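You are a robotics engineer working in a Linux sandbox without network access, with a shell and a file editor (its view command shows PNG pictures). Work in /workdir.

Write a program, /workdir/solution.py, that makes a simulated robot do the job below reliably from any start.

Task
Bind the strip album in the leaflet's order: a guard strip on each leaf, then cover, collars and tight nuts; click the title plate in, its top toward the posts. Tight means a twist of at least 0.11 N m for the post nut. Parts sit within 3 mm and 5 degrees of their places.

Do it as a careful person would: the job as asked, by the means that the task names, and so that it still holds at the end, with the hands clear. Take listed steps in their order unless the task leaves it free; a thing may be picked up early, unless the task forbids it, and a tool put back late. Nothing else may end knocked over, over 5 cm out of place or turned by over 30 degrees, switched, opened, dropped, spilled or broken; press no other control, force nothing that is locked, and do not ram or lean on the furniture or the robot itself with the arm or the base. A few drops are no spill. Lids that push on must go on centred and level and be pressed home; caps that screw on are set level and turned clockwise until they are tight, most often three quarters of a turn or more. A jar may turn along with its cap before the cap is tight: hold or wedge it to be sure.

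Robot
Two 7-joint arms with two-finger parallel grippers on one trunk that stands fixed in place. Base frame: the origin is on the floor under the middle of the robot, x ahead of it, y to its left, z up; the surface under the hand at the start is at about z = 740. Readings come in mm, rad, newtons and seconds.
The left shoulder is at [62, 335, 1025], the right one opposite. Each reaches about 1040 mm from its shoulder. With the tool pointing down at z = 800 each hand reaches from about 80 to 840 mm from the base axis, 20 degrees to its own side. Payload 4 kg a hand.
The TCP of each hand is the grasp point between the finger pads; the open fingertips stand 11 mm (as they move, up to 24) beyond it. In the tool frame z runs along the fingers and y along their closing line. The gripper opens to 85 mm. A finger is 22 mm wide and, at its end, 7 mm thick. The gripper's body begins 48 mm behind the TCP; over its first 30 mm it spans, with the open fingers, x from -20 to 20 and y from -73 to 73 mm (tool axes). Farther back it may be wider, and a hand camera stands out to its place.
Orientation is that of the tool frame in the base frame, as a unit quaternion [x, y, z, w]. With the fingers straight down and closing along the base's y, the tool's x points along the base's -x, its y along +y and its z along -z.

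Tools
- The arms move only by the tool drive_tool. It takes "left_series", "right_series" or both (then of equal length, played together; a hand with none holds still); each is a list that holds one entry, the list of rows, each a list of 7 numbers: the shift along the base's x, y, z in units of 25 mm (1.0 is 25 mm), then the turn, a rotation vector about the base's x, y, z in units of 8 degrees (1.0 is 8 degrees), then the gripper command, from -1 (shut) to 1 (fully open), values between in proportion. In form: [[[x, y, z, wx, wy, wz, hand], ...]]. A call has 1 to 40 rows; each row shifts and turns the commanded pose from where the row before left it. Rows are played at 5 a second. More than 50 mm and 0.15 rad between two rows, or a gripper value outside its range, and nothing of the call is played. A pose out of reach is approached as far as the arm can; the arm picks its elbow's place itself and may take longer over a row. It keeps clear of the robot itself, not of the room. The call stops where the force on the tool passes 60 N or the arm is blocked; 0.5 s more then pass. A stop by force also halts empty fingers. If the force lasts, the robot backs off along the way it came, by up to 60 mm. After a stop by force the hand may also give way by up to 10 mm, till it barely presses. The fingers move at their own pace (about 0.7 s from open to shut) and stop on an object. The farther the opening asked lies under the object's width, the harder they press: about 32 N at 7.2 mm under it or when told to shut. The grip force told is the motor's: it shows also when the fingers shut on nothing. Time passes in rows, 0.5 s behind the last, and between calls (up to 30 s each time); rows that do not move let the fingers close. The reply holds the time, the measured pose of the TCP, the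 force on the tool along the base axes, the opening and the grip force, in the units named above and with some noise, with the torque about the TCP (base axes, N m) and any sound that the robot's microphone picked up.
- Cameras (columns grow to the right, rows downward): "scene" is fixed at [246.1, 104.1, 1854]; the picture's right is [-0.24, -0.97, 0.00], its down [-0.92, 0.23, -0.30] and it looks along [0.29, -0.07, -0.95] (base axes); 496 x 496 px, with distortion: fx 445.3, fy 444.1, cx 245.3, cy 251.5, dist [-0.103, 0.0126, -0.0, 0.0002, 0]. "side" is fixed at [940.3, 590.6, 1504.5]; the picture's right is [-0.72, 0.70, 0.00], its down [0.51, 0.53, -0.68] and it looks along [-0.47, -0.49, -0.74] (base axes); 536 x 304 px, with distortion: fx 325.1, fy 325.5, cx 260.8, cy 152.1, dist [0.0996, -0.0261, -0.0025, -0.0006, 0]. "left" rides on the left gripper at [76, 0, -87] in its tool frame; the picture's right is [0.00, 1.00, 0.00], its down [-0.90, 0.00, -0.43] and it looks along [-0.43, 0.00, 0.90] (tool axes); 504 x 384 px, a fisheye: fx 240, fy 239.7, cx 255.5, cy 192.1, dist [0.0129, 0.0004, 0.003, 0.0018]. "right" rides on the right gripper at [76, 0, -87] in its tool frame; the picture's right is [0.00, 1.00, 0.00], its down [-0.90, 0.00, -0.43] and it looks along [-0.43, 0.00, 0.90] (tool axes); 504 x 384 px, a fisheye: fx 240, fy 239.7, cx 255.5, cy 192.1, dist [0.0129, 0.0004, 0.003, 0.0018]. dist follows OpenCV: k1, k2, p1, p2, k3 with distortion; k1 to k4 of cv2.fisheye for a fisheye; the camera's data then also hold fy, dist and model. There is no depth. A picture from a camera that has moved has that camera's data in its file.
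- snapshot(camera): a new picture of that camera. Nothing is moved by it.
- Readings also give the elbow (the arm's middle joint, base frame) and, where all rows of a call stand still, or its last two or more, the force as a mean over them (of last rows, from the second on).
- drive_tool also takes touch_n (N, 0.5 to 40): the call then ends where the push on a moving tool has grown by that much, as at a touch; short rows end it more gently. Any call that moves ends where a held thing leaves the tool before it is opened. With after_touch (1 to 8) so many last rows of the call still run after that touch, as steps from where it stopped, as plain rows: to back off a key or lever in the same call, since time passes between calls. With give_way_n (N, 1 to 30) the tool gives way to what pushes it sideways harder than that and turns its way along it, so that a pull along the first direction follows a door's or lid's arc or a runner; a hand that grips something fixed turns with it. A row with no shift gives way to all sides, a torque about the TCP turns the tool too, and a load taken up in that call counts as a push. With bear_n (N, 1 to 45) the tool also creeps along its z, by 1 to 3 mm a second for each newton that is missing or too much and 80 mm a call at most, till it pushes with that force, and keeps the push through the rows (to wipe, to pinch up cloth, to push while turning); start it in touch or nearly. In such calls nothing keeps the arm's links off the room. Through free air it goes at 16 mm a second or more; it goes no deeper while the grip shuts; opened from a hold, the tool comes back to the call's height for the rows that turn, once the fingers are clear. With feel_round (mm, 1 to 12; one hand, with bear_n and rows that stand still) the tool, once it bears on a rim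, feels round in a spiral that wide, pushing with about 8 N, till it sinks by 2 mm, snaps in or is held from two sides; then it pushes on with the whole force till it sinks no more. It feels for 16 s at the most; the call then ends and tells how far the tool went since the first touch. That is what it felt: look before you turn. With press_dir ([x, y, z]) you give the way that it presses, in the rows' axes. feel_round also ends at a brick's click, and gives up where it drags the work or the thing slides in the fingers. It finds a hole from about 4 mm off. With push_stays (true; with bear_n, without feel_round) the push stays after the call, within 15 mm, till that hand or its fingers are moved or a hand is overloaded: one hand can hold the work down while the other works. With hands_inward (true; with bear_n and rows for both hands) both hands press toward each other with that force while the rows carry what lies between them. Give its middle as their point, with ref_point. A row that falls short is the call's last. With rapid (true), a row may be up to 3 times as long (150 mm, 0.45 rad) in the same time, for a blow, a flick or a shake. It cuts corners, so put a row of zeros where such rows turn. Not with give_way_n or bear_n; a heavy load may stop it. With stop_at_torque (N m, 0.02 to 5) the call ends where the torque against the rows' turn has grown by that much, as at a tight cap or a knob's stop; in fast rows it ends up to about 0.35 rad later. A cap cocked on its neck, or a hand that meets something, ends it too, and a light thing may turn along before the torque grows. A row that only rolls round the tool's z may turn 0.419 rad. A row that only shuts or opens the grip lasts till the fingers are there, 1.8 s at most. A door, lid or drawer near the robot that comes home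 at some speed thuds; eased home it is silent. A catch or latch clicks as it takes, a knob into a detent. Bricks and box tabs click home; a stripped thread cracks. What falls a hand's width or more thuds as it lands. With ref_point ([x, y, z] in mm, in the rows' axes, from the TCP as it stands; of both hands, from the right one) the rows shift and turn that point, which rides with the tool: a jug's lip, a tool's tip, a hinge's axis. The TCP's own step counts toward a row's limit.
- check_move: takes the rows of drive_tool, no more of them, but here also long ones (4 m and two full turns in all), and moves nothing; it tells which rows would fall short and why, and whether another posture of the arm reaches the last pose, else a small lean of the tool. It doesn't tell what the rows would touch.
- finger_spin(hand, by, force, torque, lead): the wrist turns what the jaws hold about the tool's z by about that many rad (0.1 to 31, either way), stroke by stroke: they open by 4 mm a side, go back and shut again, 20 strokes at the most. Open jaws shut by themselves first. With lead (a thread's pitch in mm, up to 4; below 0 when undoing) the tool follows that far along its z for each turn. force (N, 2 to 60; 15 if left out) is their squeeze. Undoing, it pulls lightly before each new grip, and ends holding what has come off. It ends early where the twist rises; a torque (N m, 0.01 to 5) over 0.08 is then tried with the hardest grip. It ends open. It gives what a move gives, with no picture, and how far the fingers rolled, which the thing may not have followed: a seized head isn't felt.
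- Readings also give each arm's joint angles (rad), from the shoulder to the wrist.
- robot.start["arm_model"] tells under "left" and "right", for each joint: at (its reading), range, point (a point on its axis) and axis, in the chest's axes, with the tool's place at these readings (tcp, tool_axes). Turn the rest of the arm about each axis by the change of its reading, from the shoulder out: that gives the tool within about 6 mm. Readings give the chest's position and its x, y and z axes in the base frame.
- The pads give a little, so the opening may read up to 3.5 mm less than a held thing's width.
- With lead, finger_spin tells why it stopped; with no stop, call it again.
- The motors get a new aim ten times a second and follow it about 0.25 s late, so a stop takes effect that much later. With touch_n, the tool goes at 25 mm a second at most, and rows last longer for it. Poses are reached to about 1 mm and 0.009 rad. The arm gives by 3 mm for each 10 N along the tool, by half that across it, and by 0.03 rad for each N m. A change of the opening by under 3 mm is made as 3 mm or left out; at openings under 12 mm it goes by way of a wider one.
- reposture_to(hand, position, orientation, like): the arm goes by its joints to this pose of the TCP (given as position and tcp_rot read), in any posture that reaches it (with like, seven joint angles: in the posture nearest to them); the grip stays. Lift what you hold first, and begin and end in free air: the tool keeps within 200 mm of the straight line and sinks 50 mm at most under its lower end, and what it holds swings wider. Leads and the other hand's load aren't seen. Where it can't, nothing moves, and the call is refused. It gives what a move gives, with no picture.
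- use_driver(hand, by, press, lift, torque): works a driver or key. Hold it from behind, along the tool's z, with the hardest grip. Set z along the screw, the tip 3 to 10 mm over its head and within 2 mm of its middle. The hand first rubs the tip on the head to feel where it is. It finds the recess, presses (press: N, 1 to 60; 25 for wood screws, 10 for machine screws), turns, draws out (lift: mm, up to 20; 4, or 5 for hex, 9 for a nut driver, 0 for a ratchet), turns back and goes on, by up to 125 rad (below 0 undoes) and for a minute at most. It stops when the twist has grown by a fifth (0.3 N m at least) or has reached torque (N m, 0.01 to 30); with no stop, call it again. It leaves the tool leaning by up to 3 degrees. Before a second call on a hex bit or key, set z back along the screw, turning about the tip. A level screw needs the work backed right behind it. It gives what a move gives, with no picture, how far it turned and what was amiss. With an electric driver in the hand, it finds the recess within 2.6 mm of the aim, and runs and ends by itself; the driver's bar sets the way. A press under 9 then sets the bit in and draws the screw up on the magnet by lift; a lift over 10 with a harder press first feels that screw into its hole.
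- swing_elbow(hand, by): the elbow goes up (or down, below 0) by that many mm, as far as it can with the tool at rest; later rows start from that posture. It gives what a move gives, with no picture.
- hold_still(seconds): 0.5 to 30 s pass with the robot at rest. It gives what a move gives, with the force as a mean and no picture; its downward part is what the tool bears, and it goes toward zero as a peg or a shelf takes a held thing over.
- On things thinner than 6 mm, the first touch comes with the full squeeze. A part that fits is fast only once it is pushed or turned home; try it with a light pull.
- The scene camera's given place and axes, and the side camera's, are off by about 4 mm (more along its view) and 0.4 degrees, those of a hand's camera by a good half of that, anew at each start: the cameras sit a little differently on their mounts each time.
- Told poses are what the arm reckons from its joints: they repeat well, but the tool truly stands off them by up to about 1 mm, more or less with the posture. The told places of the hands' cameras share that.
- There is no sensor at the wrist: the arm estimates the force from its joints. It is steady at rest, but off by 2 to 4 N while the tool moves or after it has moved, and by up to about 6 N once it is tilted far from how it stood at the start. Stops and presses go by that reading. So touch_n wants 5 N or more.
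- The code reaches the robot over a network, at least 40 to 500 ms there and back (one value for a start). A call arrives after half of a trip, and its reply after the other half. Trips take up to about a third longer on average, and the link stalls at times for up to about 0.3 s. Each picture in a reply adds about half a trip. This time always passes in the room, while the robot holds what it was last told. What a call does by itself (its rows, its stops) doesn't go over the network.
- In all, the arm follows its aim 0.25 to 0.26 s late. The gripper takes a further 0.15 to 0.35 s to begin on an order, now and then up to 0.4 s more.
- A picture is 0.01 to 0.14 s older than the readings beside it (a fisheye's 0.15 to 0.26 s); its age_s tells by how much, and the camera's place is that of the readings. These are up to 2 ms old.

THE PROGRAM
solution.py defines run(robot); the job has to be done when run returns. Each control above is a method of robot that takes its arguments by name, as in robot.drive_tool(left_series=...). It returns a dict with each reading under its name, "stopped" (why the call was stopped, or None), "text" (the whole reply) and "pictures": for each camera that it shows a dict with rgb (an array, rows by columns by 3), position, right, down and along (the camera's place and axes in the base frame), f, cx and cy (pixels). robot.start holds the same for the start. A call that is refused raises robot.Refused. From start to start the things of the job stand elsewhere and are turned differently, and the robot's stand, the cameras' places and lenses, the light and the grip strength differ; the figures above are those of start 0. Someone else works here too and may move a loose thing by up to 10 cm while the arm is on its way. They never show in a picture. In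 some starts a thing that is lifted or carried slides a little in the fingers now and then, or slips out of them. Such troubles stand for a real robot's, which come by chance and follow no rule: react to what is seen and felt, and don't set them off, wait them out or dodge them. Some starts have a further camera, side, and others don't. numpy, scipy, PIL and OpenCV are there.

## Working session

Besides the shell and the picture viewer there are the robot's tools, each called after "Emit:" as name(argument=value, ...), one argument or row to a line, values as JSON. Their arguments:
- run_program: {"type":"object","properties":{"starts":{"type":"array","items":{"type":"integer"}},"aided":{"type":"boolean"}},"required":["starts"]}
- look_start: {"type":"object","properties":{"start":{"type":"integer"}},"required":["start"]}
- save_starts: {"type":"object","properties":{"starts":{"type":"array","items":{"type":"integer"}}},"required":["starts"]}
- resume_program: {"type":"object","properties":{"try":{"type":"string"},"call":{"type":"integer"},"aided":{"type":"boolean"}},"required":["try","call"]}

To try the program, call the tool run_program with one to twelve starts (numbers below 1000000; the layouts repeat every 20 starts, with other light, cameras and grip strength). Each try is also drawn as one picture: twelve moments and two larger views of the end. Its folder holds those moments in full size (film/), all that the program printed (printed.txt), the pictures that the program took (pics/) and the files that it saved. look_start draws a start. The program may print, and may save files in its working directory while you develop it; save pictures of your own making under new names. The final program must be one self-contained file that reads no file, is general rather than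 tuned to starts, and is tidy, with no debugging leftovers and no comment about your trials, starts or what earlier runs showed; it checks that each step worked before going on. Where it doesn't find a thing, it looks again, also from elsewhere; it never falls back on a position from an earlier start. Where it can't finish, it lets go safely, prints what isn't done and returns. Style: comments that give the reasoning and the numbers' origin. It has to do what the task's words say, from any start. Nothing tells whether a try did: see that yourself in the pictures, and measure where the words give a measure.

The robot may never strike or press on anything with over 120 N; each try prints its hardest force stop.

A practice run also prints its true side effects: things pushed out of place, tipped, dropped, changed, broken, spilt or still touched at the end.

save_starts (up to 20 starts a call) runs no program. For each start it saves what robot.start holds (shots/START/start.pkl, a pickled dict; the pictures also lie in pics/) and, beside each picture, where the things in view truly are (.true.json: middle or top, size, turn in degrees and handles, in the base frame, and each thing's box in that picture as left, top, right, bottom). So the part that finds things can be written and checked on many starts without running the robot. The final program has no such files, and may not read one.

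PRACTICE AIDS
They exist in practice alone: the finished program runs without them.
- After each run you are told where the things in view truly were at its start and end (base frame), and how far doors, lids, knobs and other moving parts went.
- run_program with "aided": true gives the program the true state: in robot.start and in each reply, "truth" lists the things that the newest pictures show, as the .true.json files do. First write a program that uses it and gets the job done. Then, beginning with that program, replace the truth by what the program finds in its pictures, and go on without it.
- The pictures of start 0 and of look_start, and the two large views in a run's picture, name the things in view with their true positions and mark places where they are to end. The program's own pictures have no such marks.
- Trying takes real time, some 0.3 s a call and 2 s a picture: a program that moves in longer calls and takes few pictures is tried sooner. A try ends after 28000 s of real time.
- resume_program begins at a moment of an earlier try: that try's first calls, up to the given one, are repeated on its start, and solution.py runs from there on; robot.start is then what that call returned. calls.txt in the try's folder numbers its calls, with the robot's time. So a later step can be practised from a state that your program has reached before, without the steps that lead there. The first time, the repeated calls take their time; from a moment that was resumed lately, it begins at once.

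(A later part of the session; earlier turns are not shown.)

```bash
cd /workdir && cat src/h_job.py src/z_dev.py
```

```text
# ---------------------------------------------------------------- the job

def steps():
    """The leaflet's steps, each a kind of part with the seats that it may take on the board.
    A strip lies on the 2 mm hinge of its leaf and fills it up to the leaf's 6 mm."""
    for layer, leaf in enumerate(LEAVES):
        yield leaf, [pose(0, 0, 8 + 6 * layer)]
        yield STRIP, [pose(0, 20, 10 + 6 * layer)]
    yield COVER, [pose(0, 0, 44)]
    yield PLATE, [pose(0, -9, 47)]
    for kind, z in ((COLLAR, 51), (COLLAR, 51), (NUT, 58.7), (NUT, 58.7)):
        yield kind, [pose(*post, z) for post in POSTS]


# A stroke of the wrist stays 37 degrees short of its stops. The posts have a pitch of 0.8 mm.
STROKE = 276.0
LEAD = 0.8 * STROKE / 360


def persist(times, action, *arguments):
    """Repeats an action till it works; the last trouble is passed on."""
    for _ in range(times - 1):
        try:
            return action(*arguments)
        except Trouble as trouble:
            print(f"Once more: {trouble}.")
            note("TROUBLE", trouble)  # DEV
    return action(*arguments)


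class Job:
    """Puts the album together, step by step. seat is where the part of the present step was last put."""

    def __init__(self, robot):
        self.todo, self.album, self.seat = list(steps()), None, None
        self.bench = Bench(robot, [BOARD] + [kind for kind, _ in self.todo])

    def run(self):
        self.prepare()
        while self.todo:
            kind, seats = self.todo[0]
            taken = [seat for other, seat in self.album.parts if other is kind and kind.round]
            persist(12, self.add, kind, [seat for seat in seats if all(apart(seat, t) > 1 for t in taken)])
            self.todo.pop(0)
            if kind is PLATE:
                # The racks are empty now, so no collar or nut is hidden under a leaf any more.
                persist(3, self.bench.survey)

    # -------- the board

    def prepare(self):
        bench = self.bench
        persist(4, self.find_board)
        for kind, where in bench.lying:
            if kind.base:
                x = 17 if kind in (COVER, PLATE) else 32
                bench.rails += [(levelled(where @ pose(side * x), TABLE), (10, kind.width + 40, RAIL)) for side in (1, -1)]
        for arm in sorted(bench.arms, key=lambda arm: apart(arm.pose, self.album.pose)):
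            persist(4, self.calibrate, arm)
        for _ in range(3):
            if self.workable(self.album.pose, 4):
                break
            self.draw_board_near()

    def find_board(self):
        """From afar the board and the cover look alike; close up, the posts and the recess tell them apart."""
        bench = self.bench
        doubtful = [where for kind, where in bench.survey() if kind is COVER]
        for slab in sorted(bench.known(BOARD) + bench.known(COVER), key=lambda where: abs(where[1, 3])) + doubtful:
            view = bench.view_of(slab, TABLE + 125)
            board, cover = (measure(view, kind, at_height(slab, TABLE + kind.base)) for kind in (BOARD, COVER))
            if board.support > max(FOUND, cover.support):
                bench.lying = [(COVER if k is BOARD else k, where) for k, where in bench.lying if where is not slab]
                self.album = bench.album = Album(levelled(board.pose, TABLE))
                bench.wanted[BOARD] = 0
                return
        raise Trouble("the back board is not to be seen")

    def calibrate(self, arm):
        """A camera sits up to 6 mm off its told place, and a hole allows 1.3. Views of the board from
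        all sides give both the camera's mount and the board's pose: first by the outline alone, which
        cannot be mistaken from far off, then with the posts."""
        album, views = self.album, []
        for above in sorted((album.pose @ pose(0, 0, 125, yaw) for yaw in range(0, 360, 90)), key=arm.winding):
            if arm.strain(above) < 150:
                self.bench.travel(arm, above, gap=85)
                views.append(arm.look())
        guess = levelled(measure(views[-1], BOARD, album.pose).pose, TABLE)
        rough = fit(views, board_outline, guess, [5, 5, 0.3, 0, 0, 5], (16, 12, 8, 5), [4, 4, 3, 0, 0, 0.3])
        for view in views:
            view.pose = view.pose @ rough.fix
        fine = max((fit(views, board_edges, where, [5, 5, 0.3, 0, 0, 5], (6, 5, 4, 3, 2, 1.5), [2, 2, 3, 0.3, 0.3, 0.3])
                    for where in (rough.pose, rough.pose @ FLIP)), key=lambda found: found.support)
        note("calibrate", arm.name, fmt(fine.pose), round(fine.support, 2), six(rough.fix @ fine.fix))  # DEV
        if fine.support < 0.5:
            album.pose = levelled((self.bench.look_around(BOARD, album.pose) + [album.pose])[0], TABLE)
            raise Trouble(f"the {arm.name} camera does not show the board clearly")
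        arm.mount, album.pose = arm.mount @ rough.fix @ fine.fix, levelled(fine.pose, TABLE)
        note("mount", arm.name, arm.mount.tolist())  # DEV

    def workable(self, board, spare):
        """Whether both arms reach over the board's middle, and at least one over each post."""
        def margins(x, y):
            return [arm.margin(levelled(board @ pose(x, y), CLEAR)) for arm in self.bench.arms]

        return min(margins(0, 0) + margins(0, 20) + [max(margins(*post)) for post in POSTS]) > spare

    def draw_board_near(self):
        """Shifts the board by as little as it takes to have it within reach. Meanwhile it is a loose part."""
        bench = self.bench
        bench.album = None
        bench.lying.insert(0, (BOARD, self.album.pose))
        try:
            arm, _ = bench.pick(BOARD, bench.arms, self.album.pose)
            bench.set_down(arm, lambda spot: self.workable(spot, 7))
        except Trouble as trouble:
            print(f"Shifting the board: {trouble}.")
            bench.recover()
        self.album.pose = levelled((bench.known(BOARD) + [self.album.pose])[0], TABLE)
        bench.forget(BOARD, self.album.pose)
        bench.album = self.album
        self.find_album()

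    def find_album(self):
        """Looks for the album with an empty hand, where it was and then around there."""
        def guesses():
            yield last_seen
            for layer in self.bench.look_around(kind, last_seen):
                layer = min((layer, layer @ FLIP), key=lambda t: abs(wrap(yaw_of(t) - yaw_of(last_seen))))
                yield levelled(layer @ inv(seat), TABLE)

        (kind, seat), last_seen = self.album.top(), self.album.pose
        for self.album.pose in guesses():
            if self.album.track(self.bench.view_of(self.album.pose, TABLE + 125)):
                return
        self.album.pose = last_seen
        raise Trouble("the album is not to be seen")

    # -------- one step

    def add(self, kind, seats):
        bench, rise = self.bench, None
        note("==", kind.name, 0)  # DEV
        # A part that left the fingers early may be in place all the same. A plate is always laid anew.
        if not bench.recover() and self.seat is not None and kind is not PLATE:
            rise = self.inspect(kind)
        if rise is None:
            self.seat = None
            self.put_on(self.bring(kind, seats))
            rise = self.inspect(kind)
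        if rise is None:
            raise Trouble(f"the {kind.name} is not in its place")
        if kind is PLATE:
            self.click()
        bench.forget(kind, self.album.pose @ self.seat)
        if kind is NUT:
            self.tighten(rise)
        bench.wanted[kind] -= 1
        self.album.parts.append((kind, self.seat))
        self.seat = None

    def hand_at(self, arm, seat, height):
        """The hand's pose that has its load over a seat, at a height above the table."""
        return at_height(self.album.pose @ seat, TABLE + height) @ inv(arm.held)

    def bring(self, kind, seats):
        """Fetches a part, chooses its seat, and measures it and the album in one picture. Gives the arm."""
        def margin(arm, seat):
            return arm.margin(levelled(album.pose @ seat, CLEAR))

        bench, album = self.bench, self.album
        takers = [arm for arm in bench.arms if any(margin(arm, seat) > 0 for seat in seats)]
        arm = bench.fetch(kind, takers, album.pose @ seats[0])
        seat = max(seats, key=lambda seat: margin(arm, seat))
        if kind.round:
            # Closing along the spine keeps the fingers off the title plate.
            seat = min((seat @ pose(yaw=yaw) for yaw in (90, -90)), key=lambda s: arm.strain(album.pose @ s))
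        # The load waits beside its seat, so that the camera sees the posts past it.
        above = self.hand_at(arm, seat, POST_TOP + 12)
        if kind.long:
            sides = [pose(*(y - seat[1, 3]) * album.pose[:3, 1]) @ above for y in (-85, 105)]
            bench.travel(arm, min(sides, key=lambda t: np.linalg.norm(t[:3, 3] - arm.shoulder)))
        else:
            bench.travel(arm, above @ pose(30))
        if not album.track(arm.look_at_load(), by_posts=kind is not PLATE):
            bench.set_down(arm)
            self.find_album()
            raise Trouble("the album was not where it had been")
        self.seat = seat
        return arm

    def put_on(self, arm):
        kind, seat = arm.load, self.seat
        if kind is NUT:
            seat = seat @ pose(yaw=STROKE / 2 - arm.winding(self.album.pose @ seat))
        hand_at = partial(self.hand_at, arm, seat)
        entry = self.album.height() if kind is PLATE else POST_TOP
        arm.go(hand_at(POST_TOP + 12), hand_at(entry + 5), step=20)
        view = arm.look_at_load()
        if kind is PLATE:
            self.album.track(view, by_posts=False)
        arm.go(hand_at(entry + 2.5))
        if kind is PLATE:
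            self.lay_in(arm, hand_at(seat[2, 3]))
        elif kind is NUT:
            self.start_nut(arm)
        else:
            self.enter(arm, hand_at)
            self.slide_down(arm, hand_at(seat[2, 3]))
        self.bench.release(arm)

    def enter(self, arm, hand_at):
        """Lowers a part over the posts' tips, where a hole has 1.3 mm of play. A part caught at one end
        swings between the pads before the wrist feels anything, so the entry is checked by eye."""
        arm.push(hand_at(60), step=2)
        for radius in (1.2, 1.8, None):
            arm.look_at_load()
            part = arm.pose @ arm.held
            note("  entered", round(part[2, 3] + 50 * abs(part[2, 0]) - TABLE, 1))  # DEV
            if part[2, 3] + 50 * abs(part[2, 0]) < TABLE + 63:
                return
            if radius is None or tilt_of(part) > 3:
                raise Trouble(f"the {arm.load.name} caught on a post")
            arm.push(hand_at(POST_TOP + 1))
            arm.wriggle(POST_TOP + 1 - 60, radius)

    def slide_down(self, arm, home):
        """Works a part past the shoulder below the posts' threads, where the play is 0.7 mm. The
        fingertips stay 1.5 mm above the stack; a part that they reach under slides down the rest."""
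        end = max(home[2, 3], TABLE + self.album.height() + 1.5 + reach(arm.gap))
        for radius in (0.8, 1.1, 1.4, 1.7, 2.0):
            arm.wriggle(5, radius)
            if arm.feel(at_height(arm.aim, end), step=3) < 3:
                return
            arm.ease()
        raise Trouble(f"the {arm.load.name} sticks on the posts")

    def lay_in(self, arm, home):
        """The plate sinks into its recess till the catches stop it, and the hand then stays up to 2.4 mm
        above home; on the rim it stays 3.9 mm or more."""
        for radius in (0.8, 1.3, 1.8, None):
            if arm.feel(pose(z=-9) @ home, force=6, step=1) < 9 + 3.2:
                return
            if radius:
                arm.wriggle(5, radius)
                arm.ease()
        raise Trouble("the title plate stays on the rim of its recess")

    def start_nut(self, arm):
        """Sets a nut on its post and gives it one stroke about its own axis, under a push of 4 N."""
        arm.feel(pose(z=-14) @ arm.aim, force=6, step=1)
        arm.wriggle(3, 0.7)
        nut = arm.aim @ arm.held
        arm.push(*(nut @ pose(yaw=-yaw) @ inv(arm.held) for yaw in np.linspace(0, STROKE, 13)[1:]))
        arm.push(pose(z=2.4) @ arm.aim)

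    def inspect(self, kind):
        """How far a part stands above the seat where it was put, or None if three looks do not show it there."""
        for offset in ((0, 0), (0, -50), (0, 50)):
            view = self.bench.view_of(self.album.pose @ self.seat @ pose(*offset))
            rise = self.layer_rise(view, kind) if kind.long else self.fitting_rise(view, kind)
            if rise is not None and (rise < 3 or kind is NUT):
                return rise
        return None

    def layer_rise(self, view, kind):
        """A layer is flat on the stack or does not count. Leaves that follow each other are 100 degrees
        of hue apart, so the hue tells the new one from the one below."""
        if kind in LEAVES and abs(wrap(tint(view, self.album.pose @ self.seat)[1] - HUES[kind])) > 50:
            return None
        return 0.0 if self.album.track(view, (kind, self.seat)) else None

    def fitting_rise(self, view, kind):
        """A small part's height shows as parallax against the album, since its post or its recess keeps
        it from moving sideways."""
        view.blockers = [(self.album.pose @ self.seat, np.add(kind.size, (0, 0, 5)))]
        if not self.album.track(view, by_posts=kind is not PLATE):
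            self.find_album()
            return None
        view.blockers, home = [], self.album.pose @ self.seat
        found = match(view, kind, (home @ pose(z=z) for z in (0, 3, 6)), [0.3, 0.3, 4, 0, 0, 0 if kind.round else 1])
        note("  rise", kind.name, six(inv(home) @ found.pose), round(found.support, 2))  # DEV
        return found.pose[2, 3] - home[2, 3] if found.support > 0.5 and apart(found.pose, home) < 2.5 else None

    def click(self):
        """Presses the plate with shut fingertips. Its catches take at 22 N; the arm yields 1 mm for each 1.2 N.
        A plate that bears nearly twice that force at its full depth is in, even if the click went unheard."""
        plate = self.album.pose @ self.seat
        top = plate @ pose(z=PLATE.height + reach(0))
        arm = self.bench.nearest_arm(top)
        if self.bench.title_lead(arm, plate) < -0.17:
            raise Trouble("the title is upside down")
        top, arm.heard = max((top, top @ FLIP), key=lambda t: t[:3, 1] @ arm.pose[:3, 1]), ""
        for force in (30, 40):
            self.bench.travel(arm, pose(z=7) @ top, gap=0)
            proud = arm.feel(pose(z=-force) @ top, force=force, step=1.3) - force
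            note("  click", arm.heard)  # DEV
            if "snap" in arm.heard or "click" in arm.heard:
                return
        if abs(proud) > 1.5:
            raise Trouble("the title plate did not click")

    def tighten(self, rise):
        """Turns a nut in strokes of the wrist till the hardest grip slips on it, and then slips at once in
        a fresh stroke. That grip passes on 0.13 to 0.19 N m, more than the 0.11 that count as tight.
        The nut's height is known to 1.2 mm; above that, light strokes let it centre itself in the hand."""
        nut = self.album.pose @ self.seat
        arm, free = self.bench.nearest_arm(nut), min(5, int((rise - 1.2) / LEAD))
        home = pose(*apply(nut, (NUT.bite + reach(NUT.width)) * UP), arm.easy_yaw(nut) + STROKE / 2)
        self.bench.travel(arm, home @ pose(z=rise + 15), gap=30)
        if arm.feel(home @ pose(z=rise)) > 3:
            raise Trouble("the fingers do not pass the nut")
        slipped = False
        for count in range(12):
            hand = home @ pose(z=max(0.0, rise - count * LEAD))
            arm.go(hand)
            if count < free:
                arm.jaws(NUT.width - 3.5)
                arm.push(hand @ pose(z=-3), hand @ pose(0, 0, -3, -STROKE), hand @ pose(0, 0, -LEAD, -STROKE))
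                arm.jaws(30)
                continue
            quarters = self.hard_stroke(arm, hand)
            if slipped and quarters == 0:
                rise = self.inspect(NUT)
                if rise is None or rise > 2.8:
                    raise Trouble("the nut is not down on its collar")
                return
            slipped = quarters < 4
        raise Trouble("the nut does not get tight")

    def hard_stroke(self, arm, hand):
        """Turns a nut with the hardest grip while bearing on it with 10 N, which keeps the album from
        turning along. Pads that slip round the nut slip down it too: the hand then sinks 3 mm in a
        quarter of the stroke, against 0.15 with the thread. Tells how many quarters the nut followed."""
        arm.jaws(0)
        if abs(arm.gap - NUT.width) > 4:
            arm.jaws(30)
            raise Trouble("the fingers did not close on the nut")
        arm.push(hand @ pose(z=-7))
        quarters = 0
        while quarters < 4:
            level = arm.pose[2, 3]
            arm.push(hand @ pose(0, 0, -7, -STROKE * (quarters + 1) / 4))
            note("  quarter", quarters, round(level - arm.pose[2, 3], 1), six(inv(arm.aim) @ arm.pose), R.last[arm.name + "_force"], R.last[arm.name + "_ft_torque"][2], R.last[arm.name + "_gripper_force"], arm.heard[-30:])  # DEV
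            if level - arm.pose[2, 3] > 1.5:
                break
            quarters += 1
        arm.ease()
        arm.jaws(30)
        return quarters

    def leave(self):
        """Sets down what is still held, if need be right below the hand, and takes the hands away."""
        def clear(arm):
            if arm.load:
                self.bench.lower(arm, at_height(arm.aim, TABLE + reach(arm.gap)))
            self.bench.park(arm)

        for action in (self.bench.recover, *(partial(clear, arm) for arm in self.bench.arms)):
            try:
                persist(3, action)
            except Trouble as trouble:
                print(f"While clearing away: {trouble}.")


def run(robot):
    job = Job(robot)
    try:
        job.run()
        print("The album is bound, the title plate is clicked in and both nuts are tight.")
    except (Trouble, robot.Refused) as trouble:
        print(f"Stopped: {trouble}. Not done: {', '.join(kind.name for kind, _ in job.todo)}.")
    job.leave()


import pickle as _pk, glob as _gl, os as _os
from PIL import Image as _Im
REPLAY=None; LAST=1e9
def _load(run):
    d=_gl.glob(f'/workdir/runs/{run}*')[0]; f=open(d+'/log.pkl','rb'); L=[]
    while True:
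        try: L.append(_pk.load(f))
        except Exception: break
    return L
def _full(rep):
    rep=dict(rep); rep['pictures']={c:dict(p,rgb=cv2.imdecode(p['png'],1)) for c,p in rep['pictures'].items()}; return rep
class _Rec:
    def __init__(s, r):
        s._r=r; s.old=_load(REPLAY[0])[:REPLAY[1]+1] if REPLAY else []
        s.start=_full(s.old[0][2]) if s.old else r.start
        s.Refused=r.Refused; s.n=0; s.clock=0; s.f=open('log.pkl','wb'); s._put('start',{},s.start)
    def _put(s,name,kw,rep):
        d={k:v for k,v in rep.items() if k!='pictures'}
        d['pictures']={c:dict({k:v for k,v in p.items() if k!='rgb'},png=cv2.imencode('.png',np.asarray(p['rgb'],np.uint8))[1]) for c,p in (rep.get('pictures') or {}).items()}
        _pk.dump((name,kw,d),s.f); s.f.flush()
    def __getattr__(s,name):
        def g(**kw):
            if s.n+1<len(s.old):
                assert s.old[s.n+1][0]==name,(s.n+1,name,s.old[s.n+1][0]); rep=_full(s.old[s.n+1][2])
            elif s.n>=LAST: raise _End
            else: rep=getattr(s._r,name)(**kw)
            if s.n+2==len(s.old): hook()
            s.n+=1; s._put(name,kw,rep); s.last=rep; s.clock=rep.get('clock',s.clock); return rep
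        return g
def note(*a):
    with open('dev.txt','a') as f: print(R.n,'%.0fs'%R.clock,*a,file=f)
def fmt(T): return '[%.1f %.1f %.1f y%.1f t%.1f]'%(*T[:3,3],yaw_of(T),tilt_of(T))
def six(T): return '['+' '.join('%.1f'%x for x in untwist(T))+']'
def extra(t): return ' | '.join(l for l in t.split('\n') if not l.startswith(('left','right','chest','clock')))

class _End(Exception): pass
def hook(): pass
def after(job): pass
def experiment(job): job.run(); print('DONE'); note('DONE'); after(job)
def run(robot):
    global R,job
    R=_Rec(robot); job=Job(R)
    try: experiment(job)
    except _End: return
    except (Trouble, robot.Refused) as trouble:
        print(f"Stopped: {trouble}. Not done: {', '.join(kind.name for kind, _ in job.todo)}."); note('STOPPED',trouble)
    job.leave()
```

```bash
cd /workdir && cat dev.py lg.py last.sh sh.py st.py; ls runs | tail -30; cat probe.py
```

```text
import sys; sys.path.insert(0,'/workdir')
from lib0 import *
import glob as _g
for _f in sorted(_g.glob('/workdir/src/[a-y]_*.py')): exec(compile(open(_f).read(),_f,'exec'))
def qpose(p,q):
    t=np.eye(4); t[:3,:3]=Rotation.from_quat(q).as_matrix(); t[:3,3]=p; return t
def mount_of(s,h):
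    d=load(s); return inv(qpose(d[h+'_position'],d[h+'_tcp_rot']))@View(d['pictures'][h]).told
def draw(v,items,k=2,mask=True):
    im=v.rgb.astype(np.uint8).copy()
    if mask: im[cv2.morphologyEx(v.clear,cv2.MORPH_GRADIENT,np.ones((2,2)))>0]=(255,0,255)
    im=up(im,k).copy()
    for model,T in items:
        e=model(apply(inv(T),v.pose[:3,3])); P=apply(T,e[:,:3]); ok=v.sees(P)
        for u in v.project(P[ok]): cv2.circle(im,tuple(((u*k+(k-1)/2)*16).astype(int).tolist()),12,(0,255,255),-1,cv2.LINE_AA,4)
    return im
def fmt(T): return '[%.2f %.2f %.2f yaw %.2f tilt %.2f]'%(*T[:3,3],yaw_of(T),tilt_of(T))
def log(run):
    f=open(_g.glob(f'/workdir/runs/{run}*/**/log.pkl',recursive=True)[0],'rb'); out=[]
    while True:
        try: out.append(pickle.load(f))
        except EOFError: return out
def lpic(L,i,c=None):
    P=L[i][2]['pictures']; p=dict(P[c] if c else list(P.values())[0]); p['rgb']=cv2.imdecode(p['png'],1); return p
np.set_printoptions(suppress=True,linewidth=200)
def lview(L,i,mount):
    c,=L[i][2]['pictures']; j=i
    while c+'_position' not in L[j][2]: j-=1
    r=L[j][2]; return View(lpic(L,i)).ride(qpose(r[c+'_position'],r[c+'_tcp_rot'])@DOWN,mount,r[c+'_finger_gap'])
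def crop(v,P,h=40,k=5,im=None):
    u=v.project(np.array(P,float)).round().astype(int); a=np.pad(v.rgb.astype(np.uint8),((h,h),(h,h),(0,0)))
    return up(a[u[1]:u[1]+2*h,u[0]:u[0]+2*h],k)
def dcrop(v,items,P,h=40,k=5):
    u=v.project(np.array(P,float)).round().astype(int).clip(0,[503,383])*k; a=np.pad(draw(v,items,k),((h*k,h*k),(h*k,h*k),(0,0)))
    return a[u[1]:u[1]+2*h*k,u[0]:u[0]+2*h*k]
def log(run):
    f=open(f'/workdir/runs/{run}/log.pkl','rb'); out=[]
    while True:
        try: out.append(pickle.load(f))
        except Exception: return out
def snaps(L): return [i for i,(n,k,r) in enumerate(L) if n=='snapshot']
def mount0(L,h):
    r=L[0][2]; return inv(qpose(r[h+'_position'],r[h+'_tcp_rot'])@DOWN)@View(lpic(L,0,h)).pose

QUIET=[False]
def note(*a):
    if not QUIET[0]: print(*a)
def six(T): return '['+' '.join('%.1f'%x for x in untwist(T))+']'
import re
def mounts(run):
    return {l.split()[3]:np.array(eval(l.split(None,4)[4])) for l in open(f'/workdir/runs/{run}/dev.txt') if l.split()[2]=='mount'}
def lines(run): 
    out=[];kind=''
    for l in open(f'/workdir/runs/{run}/dev.txt'):
        w=l.split()
        if w[2]=='==': kind=' '.join(w[3:-1])
        out.append((int(w[0]),kind,w[2],l))
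    return out
def nums(s): return [float(x) for x in re.findall(r'-?\d+\.?\d*',s)]
def rview(L,i,M):
    c,=L[i][2]['pictures']; return lview(L,i,M[c]) if c in M else View(lpic(L,i))
KINDS={k.name:k for k in (*LEAVES,STRIP,COVER,BOARD,PLATE,COLLAR,NUT)}
import sys
from dev import *
L=log(sys.argv[1]); a,b=int(sys.argv[2]),int(sys.argv[3])
for i in range(a,min(b+1,len(L))):
    n,k,r=L[i]
    if n=='snapshot': print(i,'snap',k['camera']); continue
    h=k.get('hand') or ('left' if 'left_series' in k else 'right')
    rows=k.get(h+'_series',[[]])[0]
    T=qpose(r[h+'_position'],r[h+'_tcp_rot'])@DOWN
    print(i,h[0],n[:6],len(rows),(np.round(np.sum(rows,0)[:6]*[25,25,25,8,8,8],1)+0).tolist() if rows else '','g%.0f'%((rows[-1][6]+1)*42.5) if rows else '','[%.1f %.1f %.1f y%.1f t%.1f]'%(*T[:3,3],yaw_of(T),tilt_of(T)),r[h+'_force'],r[h+'_ft_torque'][2],'gap',r[h+'_finger_gap'],r[h+'_gripper_force'],(r.get('stopped') or '')[:150],r.get('heard') or '',r.get('fingers rolled',''),r.get('strokes',''))
#!/bin/bash
cd /workdir; d=$(ls runs | tail -1); echo $d; awk -v a=$1 '$1>=a' runs/$d/dev.txt | cut -c1-${3:-150}; [ -n "$2" ] && python lg.py $d $1 $2 | cut -c1-200; true
import sys
from dev import *
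ims=[]
for a in sys.argv[2:]:
    run,idx=a.split(':'); L=log(run)
    for i in idx.split(','):
        im=lpic(L,int(i))['rgb'].copy(); im=cv2.resize(im,(504,384)) if im.shape[:2]!=(384,504) else im
        cv2.putText(im,run[4:]+':'+i,(4,14),0,0.5,(255,255,0),1); ims.append(im)
n=int(sys.argv[1])
while len(ims)%n: ims.append(ims[0]*0)
from PIL import Image
Image.fromarray(np.vstack([np.hstack(ims[i:i+n]) for i in range(0,len(ims),n)])).save('v/s.png')
import glob,re,sys,numpy as np
from collections import defaultdict
np.set_printoptions(suppress=True,linewidth=200,precision=2)
D=defaultdict(list)
for f in sorted(glob.glob(f'runs/{sys.argv[1]}_start*/dev.txt')):
    kind=''
    for l in open(f):
        w=l.split()
        if w[2]=='==': kind=w[-2]
        nums=lambda s:[float(x) for x in re.findall(r'-?\d+\.?\d*',s)]
        if w[2]=='load':
            v=nums(l.split('load')[1]); D['load '+kind].append(v[:7])
            if max(map(abs,v[:3]))>1.5 or max(map(abs,v[3:6]))>2.2 or v[6]<0.68: print(f[9:-8],kind,l.strip())
        if w[2]=='rise': v=nums(l.split('rise')[1]); D['rise '+kind].append(v[:3]+v[6:7])
        if w[2]=='track': v=nums(l.split('track')[1]); D['track '+kind].append([v[i] for i in (6,7,11,12)]) if len(v)>12 else D['track '+kind].append([v[i] for i in (0,1,5,6)])
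        if w[2]=='entered': D['entered '+kind].append(nums(w[3]))
        if w[2]=='feel' and kind=='plate' and 'True' in l: D['feel plate'].append(nums(l.split('feel')[1])[2:3])
for k,v in sorted(D.items()):
    v=np.array(v); print(k,len(v),'mean',v.mean(0),'sd',v.std(0),'min',v.min(0)[-1]) if k!='feel plate' else print(k,np.sort(v.ravel()))
014_start4
014_start5
014_start6
014_start7
014_start8
015_start0
020_start109
020_start112
020_start116
020_start146
020_start148
020_start152
020_start155
020_start171
020_start172
020_start175
020_start176
021_start1
021_start10
021_start116
021_start14
021_start148
021_start17
021_start171
021_start172
021_start18
021_start19
021_start4
021_start7
022_start14
def probe(job):
    b=job.bench
    for k,(kind,seat) in enumerate([p for p in job.album.parts if p[0] is NUT]):
        job.album.track(b.view_of(job.album.pose@seat@pose(0,0,0,90)))
        nut=job.album.pose@seat; arm=b.nearest_arm(nut)
        hand=pose(*apply(nut,(NUT.bite+1.5+reach(NUT.width))*UP),yaw_of(arm.pose))
        b.travel(arm,pose(z=15)@hand,gap=30); arm.feel(hand)
        def turn(tag,d,n):
            out=[]
            for _ in range(n):
                arm.push(arm.aim@pose(yaw=d)); out.append((R.last[arm.name+'_ft_torque'][2],R.last[arm.name+'_force'][2]))
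            note('probe',k,tag,d,R.last[arm.name+'_gripper_force'],fmt(arm.pose),[t.get('yaw') for t in R.last.get('truth',[]) if 'back' in t.get('name','')],arm.heard[-60:],'|',out)
        turn('free',-1.5,10); turn('free',1.5,10)
        arm.heard=''; arm.jaws(0); arm.push(pose(z=-7)@arm.aim)
        if k==0: turn('cw',-1,14)
        turn('ccw',1.5,24); turn('cw2',-1.5,34)
        arm.push(pose(z=5)@arm.aim); arm.jaws(30); arm.aim=arm.pose
```

View /workdir/start0/pics/000_scene.png

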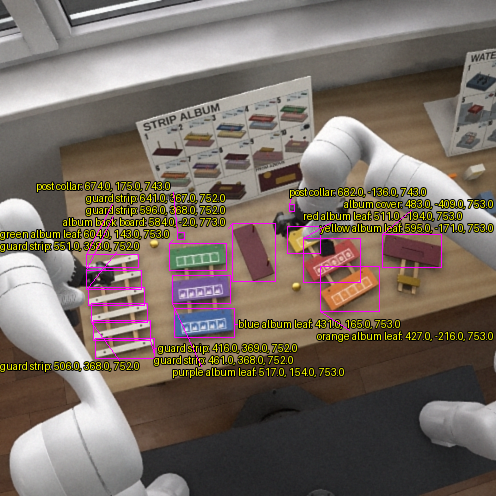

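```bash
cd /workdir && python st.py 021; python st.py 014 | tail -22
```

```text
start10 strip 110 238s   load [-0.2 0.3 -2.1 -0.3 -0.2 -0.1] 0.98 14.8
start10 leaf 173 350s   load [0.5 0.4 -1.6 -2.6 0.7 -0.1] 0.9 56.2
start10 plate 327 617s   load [1.6 -0.0 0.0 -0.0 -0.0 -0.0] 0.88 19.9
start116 leaf 220 448s   load [-0.4 -0.1 -2.3 -2.6 0.5 -0.2] 0.87 56.0
start148 nut 403 771s   load [0.2 0.0 0.0 0.0 -0.0 -0.0] 0.58 20.3
start17 strip 236 492s   load [0.6 -0.1 -1.6 0.0 -0.0 -0.3] 0.95 14.7
start171 collar 400 791s   load [-0.1 -0.2 0.0 -0.0 0.0 0.0] 0.67 17.8
start19 nut 399 805s   load [0.6 -0.0 0.0 0.0 0.0 0.0] 0.58 20.8
start4 leaf 127 297s   load [-0.4 0.1 -2.6 -0.9 0.3 -0.5] 0.94 55.9
start7 collar 394 689s   load [-0.0 0.0 0.0 0.0 -0.0 -0.0] 0.65 17.6
start7 nut 436 758s   load [0.8 0.1 0.0 0.0 -0.0 0.0] 0.54 20.9
entered collar 14 mean [59.89] sd [0.41] min 59.2
entered cover 6 mean [60.25] sd [0.41] min 59.5
entered leaf 56 mean [60.16] sd [0.33] min 59.5
entered strip 56 mean [60.39] sd [0.44] min 59.5
feel plate [ 2.7 10.2 10.3 10.4 10.5 10.5 10.6 10.6 12.4 12.6 12.6 12.6 29.1 29.6 29.7 29.8 29.8 29.8 29.9]
load collar 42 mean [-0.05  0.    0.    0.    0.    0.    0.89] sd [0.15 0.08 0.   0.   0.   0.   0.08] min 0.65
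load cover 20 mean [ 0.03  0.03 -0.21  0.09  0.    0.01  0.9 ] sd [0.36 0.15 0.41 0.37 0.2  0.13 0.05] min 0.8
load leaf 170 mean [ 0.01  0.06 -0.05 -0.38  0.01 -0.03  0.93] sd [0.28 0.16 0.41 0.52 0.16 0.11 0.04] min 0.81
load nut 28 mean [0.13 0.05 0.   0.   0.   0.   0.94] sd [0.42 0.07 0.   0.   0.   0.   0.13] min 0.54
load plate 16 mean [0.04 0.02 0.   0.   0.   0.   0.93] sd [0.72 0.17 0.   0.   0.   0.   0.06] min 0.75
load strip 168 mean [ 0.07  0.    0.1  -0.02 -0.07 -0.05  0.95] sd [0.21 0.11 0.41 0.11 0.24 0.18 0.03] min 0.86
rise collar 14 mean [ 0.    0.11 -0.14  0.84] sd [0.   0.24 0.63 0.09] min 0.69
rise nut 35 mean [-0.01 -0.    2.69  0.62] sd [0.05 0.25 3.21 0.29] min 0.1
rise plate 7 mean [0.   0.16 1.29 0.91] sd [0.17 0.18 0.55 0.06] min 0.81
track  1 mean [0.   0.   0.   0.84] sd [0. 0. 0. 0.] min 0.84
track collar 28 mean [ 0.04 -0.34  0.08  0.77] sd [0.38 0.43 0.23 0.27] min 0.0
track cover 15 mean [-0.34 -0.11 -0.01  0.84] sd [0.32 0.25 0.22 0.14] min 0.48
track leaf 114 mean [-0.01 -0.13 -0.01  0.9 ] sd [0.33 0.31 0.19 0.06] min 0.64
track nut 64 mean [ 0.03 -0.12  0.02  0.69] sd [0.35 0.4  0.27 0.38] min 0.0
track plate 23 mean [-0.08 -0.07  0.06  0.78] sd [0.27 0.22 0.2  0.16] min 0.37
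track strip 112 mean [ 0.03 -0.21  0.01  0.9 ] sd [0.39 0.32 0.21 0.07] min 0.71
start8 plate 364 776s   load [-1.7 0.0 -0.3 -0.0 -2.3 -0.1] 0.97 20.1
entered collar 19 mean [60.56] sd [1.32] min 59.7
entered cover 10 mean [59.78] sd [0.84] min 58.4
entered leaf 69 mean [60.24] sd [0.86] min 59.0
entered strip 68 mean [60.33] sd [0.43] min 59.4
feel plate [ 4.7  4.8  5.   5.5  5.6  5.7  5.8 10.1 10.1 10.2 10.2 10.6 10.7 11.1 11.2 11.4 12.9 13.6 13.7 14.  14.  14.  14.2 14.2 14.3 14.4 29.5 29.5 29.5 29.5 29.6 29.8 29.9 30.2]
load collar 58 mean [-0.05  0.06  0.    0.    0.    0.    0.88] sd [0.27 0.11 0.   0.   0.   0.   0.07] min 0.72
load cover 30 mean [ 0.01  0.02 -0.16  0.07 -0.01 -0.02  0.9 ] sd [0.57 0.14 0.59 0.4  0.18 0.11 0.04] min 0.82
load leaf 217 mean [-0.03  0.06 -0.01 -0.42  0.01 -0.02  0.93] sd [0.29 0.16 0.3  0.56 0.21 0.12 0.04] min 0.79
load nut 32 mean [0.09 0.07 0.   0.   0.   0.   0.87] sd [0.62 0.18 0.   0.   0.   0.   0.12] min 0.57
load plate 20 mean [ 0.18  0.   -0.16  0.    0.41 -0.06  0.89] sd [0.95 0.18 0.12 0.03 1.16 0.33 0.09] min 0.67
load strip 204 mean [-0.01  0.02  0.05 -0.03 -0.05 -0.05  0.94] sd [0.26 0.11 0.39 0.09 0.25 0.15 0.04] min 0.83
rise collar 16 mean [0.08 0.   0.16 0.83] sd [0.27 0.   0.57 0.07] min 0.69
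rise nut 31 mean [0.05 0.02 2.1  0.83] sd [0.26 0.06 2.06 0.1 ] min 0.5
rise plate 8 mean [-0.06 -0.05  0.88  0.92] sd [0.14 0.17 0.47 0.05] min 0.84
track  1 mean [0.   0.   0.   0.82] sd [0. 0. 0. 0.] min 0.82
track collar 36 mean [ 0.09 -0.17  0.13  0.82] sd [0.4  0.51 0.24 0.11] min 0.47
track cover 20 mean [-0.09  0.1   0.05  0.87] sd [0.29 0.45 0.17 0.05] min 0.81
track leaf 144 mean [-0.05 -0.08 -0.01  0.86] sd [0.34 0.33 0.22 0.1 ] min 0.52
track nut 56 mean [ 0.04 -0.13 -0.09  0.93] sd [0.26 0.42 0.27 0.09] min 0.49
track plate 26 mean [ 0.   -0.03  0.02  0.82] sd [0.42 0.28 0.26 0.11] min 0.53
track strip 136 mean [-0.07 -0.14  0.02  0.89] sd [0.34 0.31 0.24 0.08] min 0.69
```

```bash
cd /workdir && for s in 1 7 19 116 148 171 10; do echo "--- $s"; awk '/== title plate/{f=1} f' runs/021_start$s/dev.txt | grep -E "==|load|grip|rise|TROUBLE" | cut -c1-110; done
```

```text
--- 1
315 671s == title plate 0
325 694s   grip right title plate 20.0 [-0.3 0.0 -28.3 0.0 0.0 0.0]
327 699s   load [0.9 0.3 0.0 0.0 0.0 -0.0] 0.96 20.0
329 701s   load [0.5 -0.0 0.0 0.0 0.0 0.0] 1.0 20.0
335 709s   rise title plate [-0.3 0.0 1.0 0.0 0.0 -0.1] 0.93
356 750s == collar 0
363 763s   grip left collar 17.6 [0.5 0.0 -25.8 0.0 0.0 0.0]
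365 768s   load [-0.4 -0.1 0.0 0.0 -0.0 0.0] 0.94 17.6
367 769s   load [-0.0 0.1 -0.0 0.0 -0.0 -0.0] 1.0 17.6
370 773s   load [-0.0 -0.1 0.0 -0.0 -0.0 -0.0] 0.86 17.6
377 785s   rise collar [-0.0 0.4 -0.5 0.0 0.0 -0.0] 0.92
377 785s == collar 0
386 805s   grip right collar 17.6 [-0.2 0.0 -25.3 0.0 0.0 0.0]
388 808s   load [-0.2 0.2 -0.0 0.0 -0.0 0.0] 1.0 17.6
390 810s   load [0.1 -0.0 -0.0 -0.0 -0.0 0.0] 0.85 17.6
393 814s   load [-0.2 0.1 0.0 -0.0 0.0 -0.0] 0.94 17.6
400 825s   rise collar [0.0 0.3 0.1 0.0 0.0 0.0] 0.79
400 825s == nut 0
407 838s   grip right nut 20.4 [0.0 0.0 -25.5 0.0 0.0 0.0]
409 842s   load [-0.4 0.1 0.0 -0.0 0.0 -0.0] 0.92 20.4
411 849s   load [0.4 0.1 0.0 -0.0 0.0 -0.0] 0.92 20.4
421 876s   rise nut [0.0 0.2 4.3 0.0 0.0 0.0] 0.8
458 978s   rise nut [-0.0 -0.0 2.0 0.0 0.0 -0.0] 0.6
458 978s == nut 0
466 996s   grip left nut 20.8 [-0.1 0.0 -25.0 0.0 0.0 0.0]
468 1000s   load [0.1 -0.1 -0.0 -0.0 0.0 -0.0] 1.0 20.8
470 1005s   load [-0.0 0.1 -0.0 0.0 -0.0 0.0] 1.0 20.8
479 1033s   rise nut [-0.0 0.0 4.2 0.0 0.0 -0.0] 0.95
534 1181s   rise nut [-0.0 -0.4 -0.7 0.0 0.0 0.0] 0.78
--- 7
324 583s == title plate 0
333 597s   grip right title plate 20.2 [-0.3 0.0 -28.3 0.0 0.0 0.0]
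335 602s   load [-0.1 0.5 -0.0 -0.0 0.0 0.0] 1.0 20.2
337 604s   load [-0.1 -0.1 0.0 0.0 0.0 -0.0] 0.92 20.2
343 611s   rise title plate [0.0 0.2 1.0 0.0 0.0 -0.5] 0.81
364 648s == collar 0
371 660s TROUBLE the collar is not in the fingers
371 660s == collar 0
387 682s   grip left collar 17.6 [-0.1 0.0 -25.3 0.0 0.0 0.0]
389 685s   load [-0.2 0.0 0.0 0.0 0.0 0.0] 0.94 17.6
391 686s   load [0.1 -0.1 -0.0 0.0 0.0 0.0] 0.76 17.6
394 689s   load [-0.0 0.0 0.0 0.0 -0.0 -0.0] 0.65 17.6
404 707s   rise collar [-0.0 0.3 -0.8 0.0 0.0 -0.0] 0.69
404 707s == collar 0
411 717s   grip left collar 17.6 [-0.2 0.0 -25.0 0.0 0.0 0.0]
413 720s   load [0.3 0.0 0.0 0.0 -0.0 -0.0] 0.97 17.6
415 721s   load [0.0 0.0 0.0 -0.0 -0.0 -0.0] 1.0 17.6
418 724s   load [0.0 0.0 0.0 0.0 -0.0 0.0] 0.86 17.6
424 734s   rise collar [-0.0 -0.1 -1.2 0.0 0.0 0.0] 0.77
424 734s == nut 0
432 750s   grip right nut 20.9 [-0.5 0.0 -26.3 0.0 0.0 0.0]
434 753s   load [0.9 0.1 0.0 0.0 -0.0 0.0] 0.85 20.9
436 758s   load [0.8 0.1 0.0 0.0 -0.0 0.0] 0.54 20.9
446 785s   rise nut [0.0 -0.3 5.1 0.0 0.0 -0.0] 0.9
495 918s   rise nut [0.0 -0.0 0.7 0.0 0.0 0.0] 0.92
495 918s == nut 0
505 940s   grip left nut 20.9 [0.5 0.0 -25.5 0.0 0.0 0.0]
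507 943s   load [-0.3 0.1 -0.0 0.0 -0.0 0.0] 1.0 20.9
509 947s   load [-0.1 0.0 -0.0 0.0 -0.0 0.0] 1.0 20.9
518 969s   rise nut [-0.0 -0.3 7.3 0.0 0.0 0.0] 1.0
568 1101s   rise nut [-0.0 -0.7 1.9 0.0 0.0 -0.0] 0.88
--- 19
310 651s == title plate 0
319 667s   grip right title plate 20.0 [0.3 0.0 -28.0 0.0 0.0 0.0]
321 672s   load [0.4 0.1 -0.0 0.0 0.0 0.0] 0.92 20.0
323 674s   load [-1.0 -0.0 0.0 0.0 0.0 0.0] 0.75 20.0
329 682s   rise title plate [-0.1 0.0 1.6 0.0 0.0 -0.4] 1.0
350 724s == collar 0
357 737s   grip right collar 17.6 [-0.4 0.0 -25.3 0.0 0.0 0.0]
359 741s   load [-0.1 -0.0 0.0 -0.0 0.0 -0.0] 0.94 17.6
361 743s   load [0.0 -0.1 0.0 0.0 0.0 -0.0] 0.86 17.6
364 746s   load [-0.1 0.1 -0.0 -0.0 0.0 -0.0] 0.85 17.6
370 757s   rise collar [-0.0 -0.2 -0.1 0.0 0.0 0.0] 0.81
370 757s == collar 0
377 769s   grip right collar 17.6 [0.3 0.0 -26.0 0.0 0.0 0.0]
379 772s   load [0.0 -0.1 0.0 0.0 0.0 0.0] 0.97 17.6
381 774s   load [-0.0 -0.0 0.0 0.0 -0.0 0.0] 0.92 17.6
384 778s   load [-0.1 0.1 0.0 0.0 -0.0 -0.0] 0.83 17.6
390 789s   rise collar [-0.0 0.0 -0.5 0.0 0.0 0.0] 0.79
390 789s == nut 0
397 801s   grip right nut 20.8 [0.1 0.0 -25.6 0.0 0.0 0.0]
399 805s   load [0.6 -0.0 0.0 0.0 0.0 0.0] 0.58 20.8
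401 809s   load [0.5 0.0 0.0 -0.0 0.0 0.0] 1.0 20.8
411 838s   rise nut [-0.0 -0.7 3.5 0.0 0.0 0.0] 0.75
489 1026s   rise nut [-0.0 0.1 2.1 0.0 0.0 0.0] 0.77
489 1026s == nut 0
499 1052s   grip left nut 20.8 [-0.2 0.0 -25.9 0.0 0.0 0.0]
501 1056s   load [0.1 0.1 0.0 0.0 -0.0 -0.0] 1.0 20.8
503 1060s   load [0.1 0.2 0.0 -0.0 0.0 0.0] 0.92 20.8
512 1083s   rise nut [-0.0 0.4 6.5 0.0 0.0 -0.0] 0.72
563 1227s   rise nut [-0.0 0.1 -0.0 0.0 0.0 0.0] 0.82
--- 116
314 606s == title plate 0
323 627s   grip right title plate 19.9 [0.8 0.0 -28.5 0.0 0.0 0.0]
325 632s   load [-0.0 -0.0 0.0 -0.0 0.0 0.0] 0.92 19.9
327 634s   load [-0.4 -0.1 0.0 -0.0 -0.0 0.0] 0.92 19.9
333 642s   rise title plate [0.2 0.5 1.1 0.0 0.0 -0.5] 0.84
355 681s == collar 0
362 693s   grip right collar 17.6 [-0.3 0.0 -25.4 0.0 0.0 0.0]
364 696s   load [-0.4 0.0 0.0 -0.0 -0.0 0.0] 0.86 17.6
366 698s   load [0.1 0.0 0.0 -0.0 0.0 -0.0] 0.85 17.6
369 701s   load [0.0 0.0 0.0 -0.0 -0.0 0.0] 0.88 17.6
376 712s   rise collar [0.0 0.4 -0.0 0.0 0.0 -0.0] 0.79
376 712s == collar 0
383 722s   grip right collar 17.1 [0.4 0.0 -25.7 0.0 0.0 0.0]
385 725s   load [-0.4 0.0 0.0 0.0 -0.0 0.0] 1.0 17.1
387 726s   load [0.1 -0.0 -0.0 0.0 -0.0 -0.0] 0.86 17.1
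390 729s   load [-0.1 0.1 0.0 0.0 0.0 -0.0] 0.97 17.1
400 748s   rise collar [-0.0 -0.2 -0.2 0.0 0.0 0.0] 0.75
400 748s == nut 0
407 759s   grip right nut 20.7 [-0.0 0.0 -25.3 0.0 0.0 0.0]
409 762s   load [-0.0 0.0 0.0 0.0 -0.0 0.0] 1.0 20.7
411 767s   load [0.5 0.1 0.0 0.0 -0.0 0.0] 0.92 20.7
421 794s   rise nut [0.0 0.0 3.4 0.0 0.0 -0.0] 0.8
480 941s   rise nut [-0.0 0.2 -0.6 0.0 0.0 -0.0] 0.75
480 941s == nut 0
489 963s   grip left nut 20.7 [0.3 0.0 -26.7 0.0 0.0 0.0]
491 967s   load [-0.1 0.0 0.0 0.0 -0.0 0.0] 1.0 20.7
493 971s   load [0.1 0.1 0.0 0.0 0.0 0.0] 1.0 20.7
502 1000s   rise nut [0.0 0.5 3.9 0.0 0.0 0.0] 0.8
556 1141s   rise nut [0.0 0.3 -0.1 0.0 0.0 0.0] 0.75
--- 148
310 607s == title plate 0
319 627s   grip right title plate 19.9 [-1.3 0.0 -28.2 0.0 0.0 180.0]
321 631s   load [-0.5 -0.2 0.0 -0.0 -0.0 -0.0] 1.0 19.9
323 633s   load [-0.6 0.0 0.0 0.0 0.0 0.0] 0.96 19.9
329 641s   rise title plate [0.2 0.1 0.7 0.0 0.0 -0.3] 0.88
351 684s == collar 0
358 697s   grip left collar 17.7 [-0.5 0.0 -26.0 0.0 0.0 0.0]
360 700s   load [0.2 0.1 0.0 0.0 0.0 -0.0] 0.89 17.7
362 702s   load [-0.0 0.1 -0.0 0.0 0.0 -0.0] 0.86 17.7
365 705s   load [-0.1 0.0 0.0 -0.0 -0.0 0.0] 0.94 17.7
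371 716s   rise collar [0.0 -0.1 1.2 0.0 0.0 -0.0] 0.83
371 716s == collar 0
378 727s   grip left collar 17.3 [0.1 0.0 -25.6 0.0 0.0 0.0]
380 731s   load [-0.3 0.1 -0.0 -0.0 0.0 0.0] 0.91 17.3
382 733s   load [-0.0 0.1 0.0 -0.0 0.0 0.0] 0.91 17.3
385 736s   load [-0.0 0.0 0.0 -0.0 -0.0 -0.0] 0.89 17.3
392 747s   rise collar [-0.0 -0.3 -0.7 0.0 0.0 -0.0] 0.88
392 747s == nut 0
399 760s   grip left nut 20.3 [0.3 0.0 -25.7 0.0 0.0 0.0]
401 765s   load [-0.9 -0.0 -0.0 -0.0 0.0 0.0] 1.0 20.3
403 771s   load [0.2 0.0 0.0 0.0 -0.0 -0.0] 0.58 20.3
413 797s   rise nut [0.1 -0.1 4.2 0.0 0.0 -0.0] 0.52
473 949s   rise nut [0.0 0.1 0.2 0.0 0.0 0.0] 0.88
473 949s == nut 0
482 973s   grip right nut 20.7 [0.0 0.0 -25.8 0.0 0.0 0.0]
484 977s   load [0.0 0.1 0.0 0.0 -0.0 0.0] 1.0 20.7
486 981s   load [0.9 0.2 -0.0 -0.0 -0.0 -0.0] 1.0 20.7
496 1005s   rise nut [-0.1 -0.1 4.8 0.0 0.0 -0.0] 0.52
546 1143s   rise nut [-0.1 0.0 -0.1 0.0 0.0 -0.0] 0.85
--- 171
318 649s == title plate 0
327 668s   grip right title plate 20.0 [0.0 0.0 -28.4 0.0 0.0 180.0]
329 676s   load [-0.6 -0.0 -0.0 -0.0 -0.0 0.0] 0.96 20.0
331 678s   load [0.3 0.1 0.0 -0.0 0.0 0.0] 0.88 20.0
337 686s   rise title plate [-0.1 0.0 2.5 0.0 0.0 -0.7] 0.98
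359 727s == collar 0
377 755s   grip left collar 17.8 [0.0 0.0 -25.4 0.0 0.0 0.0]
379 760s   load [-0.1 -0.1 0.0 -0.0 0.0 0.0] 0.81 17.8
381 761s   load [-0.0 -0.1 0.0 -0.0 -0.0 0.0] 0.89 17.8
384 764s   load [-0.1 0.0 0.0 0.0 -0.0 0.0] 0.86 17.8
391 776s   rise collar [0.0 0.4 1.0 0.0 0.0 -0.0] 0.83
391 776s == collar 0
398 787s   grip left collar 17.8 [-0.6 0.0 -25.2 0.0 0.0 0.0]
400 791s   load [-0.1 -0.2 0.0 -0.0 0.0 0.0] 0.67 17.8
402 792s   load [0.1 -0.1 0.0 0.0 0.0 0.0] 0.89 17.8
405 796s   load [0.0 0.0 0.0 0.0 0.0 0.0] 0.92 17.8
411 806s   rise collar [-0.0 0.3 -0.2 0.0 0.0 0.0] 0.9
411 806s == nut 0
419 823s   grip right nut 20.4 [-0.0 0.0 -25.3 0.0 0.0 0.0]
421 828s   load [0.4 0.1 0.0 -0.0 0.0 0.0] 1.0 20.4
423 834s   load [0.8 0.1 0.0 0.0 0.0 -0.0] 1.0 20.4
432 859s   rise nut [0.1 -0.1 4.1 0.0 0.0 0.0] 0.82
493 1006s   rise nut [-0.0 -0.1 1.5 0.0 0.0 -0.0] 0.88
493 1006s == nut 0
503 1031s   grip left nut 20.7 [-0.3 0.0 -25.7 0.0 0.0 0.0]
505 1034s   load [-0.1 -0.1 0.0 -0.0 -0.0 0.0] 1.0 20.7
507 1038s   load [-0.2 -0.0 -0.0 -0.0 -0.0 -0.0] 1.0 20.7
516 1061s   rise nut [-0.1 0.3 6.2 0.0 0.0 0.0] 0.78
571 1200s   rise nut [0.0 0.2 1.0 0.0 0.0 0.0] 1.0
--- 10
316 591s == title plate 0
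325 613s   grip right title plate 19.9 [-0.4 0.0 -27.8 0.0 0.0 0.0]
327 617s   load [1.6 -0.0 0.0 -0.0 -0.0 -0.0] 0.88 19.9
329 618s   load [-1.1 -0.2 0.0 0.0 -0.0 -0.0] 0.96 19.9
340 644s TROUBLE the title plate stays on the rim of its recess
340 644s == title plate 0
353 672s   grip left title plate 19.9 [0.2 0.0 -29.0 0.0 0.0 180.0]
355 675s   load [1.0 0.0 0.0 -0.0 0.0 -0.0] 0.92 19.9
357 677s   load [0.4 -0.1 0.0 0.0 0.0 -0.0] 0.92 19.9
363 684s   rise title plate [0.1 0.3 1.1 0.0 0.0 -0.1] 0.9
384 726s == collar 0
391 738s   grip right collar 17.6 [0.5 0.0 -25.4 0.0 0.0 0.0]
393 741s   load [-0.1 -0.0 0.0 -0.0 -0.0 -0.0] 0.94 17.6
395 743s   load [0.0 0.1 0.0 0.0 0.0 0.0] 0.91 17.6
398 746s   load [-0.0 -0.0 0.0 0.0 0.0 0.0] 0.91 17.6
404 756s   rise collar [-0.0 0.1 -0.3 0.0 0.0 -0.0] 1.0
404 756s == collar 0
411 766s   grip right collar 17.9 [-0.0 0.0 -25.6 0.0 0.0 0.0]
413 770s   load [-0.2 -0.1 0.0 -0.0 0.0 -0.0] 0.97 17.9
415 772s   load [-0.0 -0.0 0.0 0.0 -0.0 -0.0] 0.86 17.9
418 774s   load [0.1 0.1 0.0 -0.0 -0.0 0.0] 0.95 17.9
424 784s   rise collar [-0.0 0.2 0.3 0.0 0.0 0.0] 1.0
424 784s == nut 0
432 800s   grip left nut 20.3 [0.1 0.0 -26.3 0.0 0.0 0.0]
434 803s   load [-0.1 -0.0 -0.0 0.0 -0.0 -0.0] 1.0 20.3
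436 807s   load [-0.1 -0.0 0.0 0.0 0.0 -0.0] 1.0 20.3
451 841s   rise nut [-0.1 0.1 -3.7 0.0 0.0 0.0] 0.18
453 843s   rise nut [0.0 -0.0 8.6 0.0 0.0 -0.0] 0.28
453 843s TROUBLE the nut is not in its place
453 843s == nut 0
455 845s   rise nut [-0.0 -0.0 0.3 0.0 0.0 -0.0] 0.1
457 848s   rise nut [-0.0 0.0 -0.6 0.0 0.0 -0.0] 0.15
459 850s   rise nut [0.0 -0.0 8.2 0.0 0.0 -0.0] 0.22
479 885s   grip right nut 20.3 [0.5 0.0 -29.9 0.0 0.0 0.0]
480 887s TROUBLE the nut is not in the fingers
480 887s == nut 0
525 975s   grip left nut 20.3 [0.2 0.0 -25.4 0.0 0.0 0.0]
527 979s   load [-0.2 -0.0 0.0 -0.0 0.0 0.0] 1.0 20.3
529 983s   load [-0.2 -0.0 0.0 -0.0 0.0 -0.0] 1.0 20.3
539 1005s   rise nut [-0.0 0.0 4.6 0.0 0.0 0.0] 0.45
541 1012s   rise nut [-0.1 0.1 -4.4 0.0 0.0 0.0] 0.25
543 1014s   rise nut [-0.0 -0.1 8.8 0.0 0.0 -0.0] 0.36
543 1014s TROUBLE the nut is not in its place
543 1014s == nut 0
545 1016s   rise nut [-0.0 0.1 1.4 0.0 0.0 -0.0] 0.22
547 1018s   rise nut [0.0 0.0 0.2 0.0 0.0 -0.0] 0.16
549 1021s   rise nut [0.1 0.1 5.4 0.0 0.0 0.0] 0.26
566 1050s TROUBLE something is in the way of the nut
566 1050s == nut 0
634 1194s TROUBLE no nut is to be seen within reach
634 1194s == nut 0
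680 1292s TROUBLE no nut is to be seen within reach
680 1292s == nut 0
719 1370s TROUBLE no nut is to be seen within reach
719 1370s == nut 0
769 1478s TROUBLE no nut is to be seen within reach
769 1478s == nut 0
815 1579s TROUBLE no nut is to be seen within reach
815 1579s == nut 0
855 1657s TROUBLE no nut is to be seen within reach
855 1657s == nut 0
903 1760s TROUBLE no nut is to be seen within reach
903 1760s == nut 0
```

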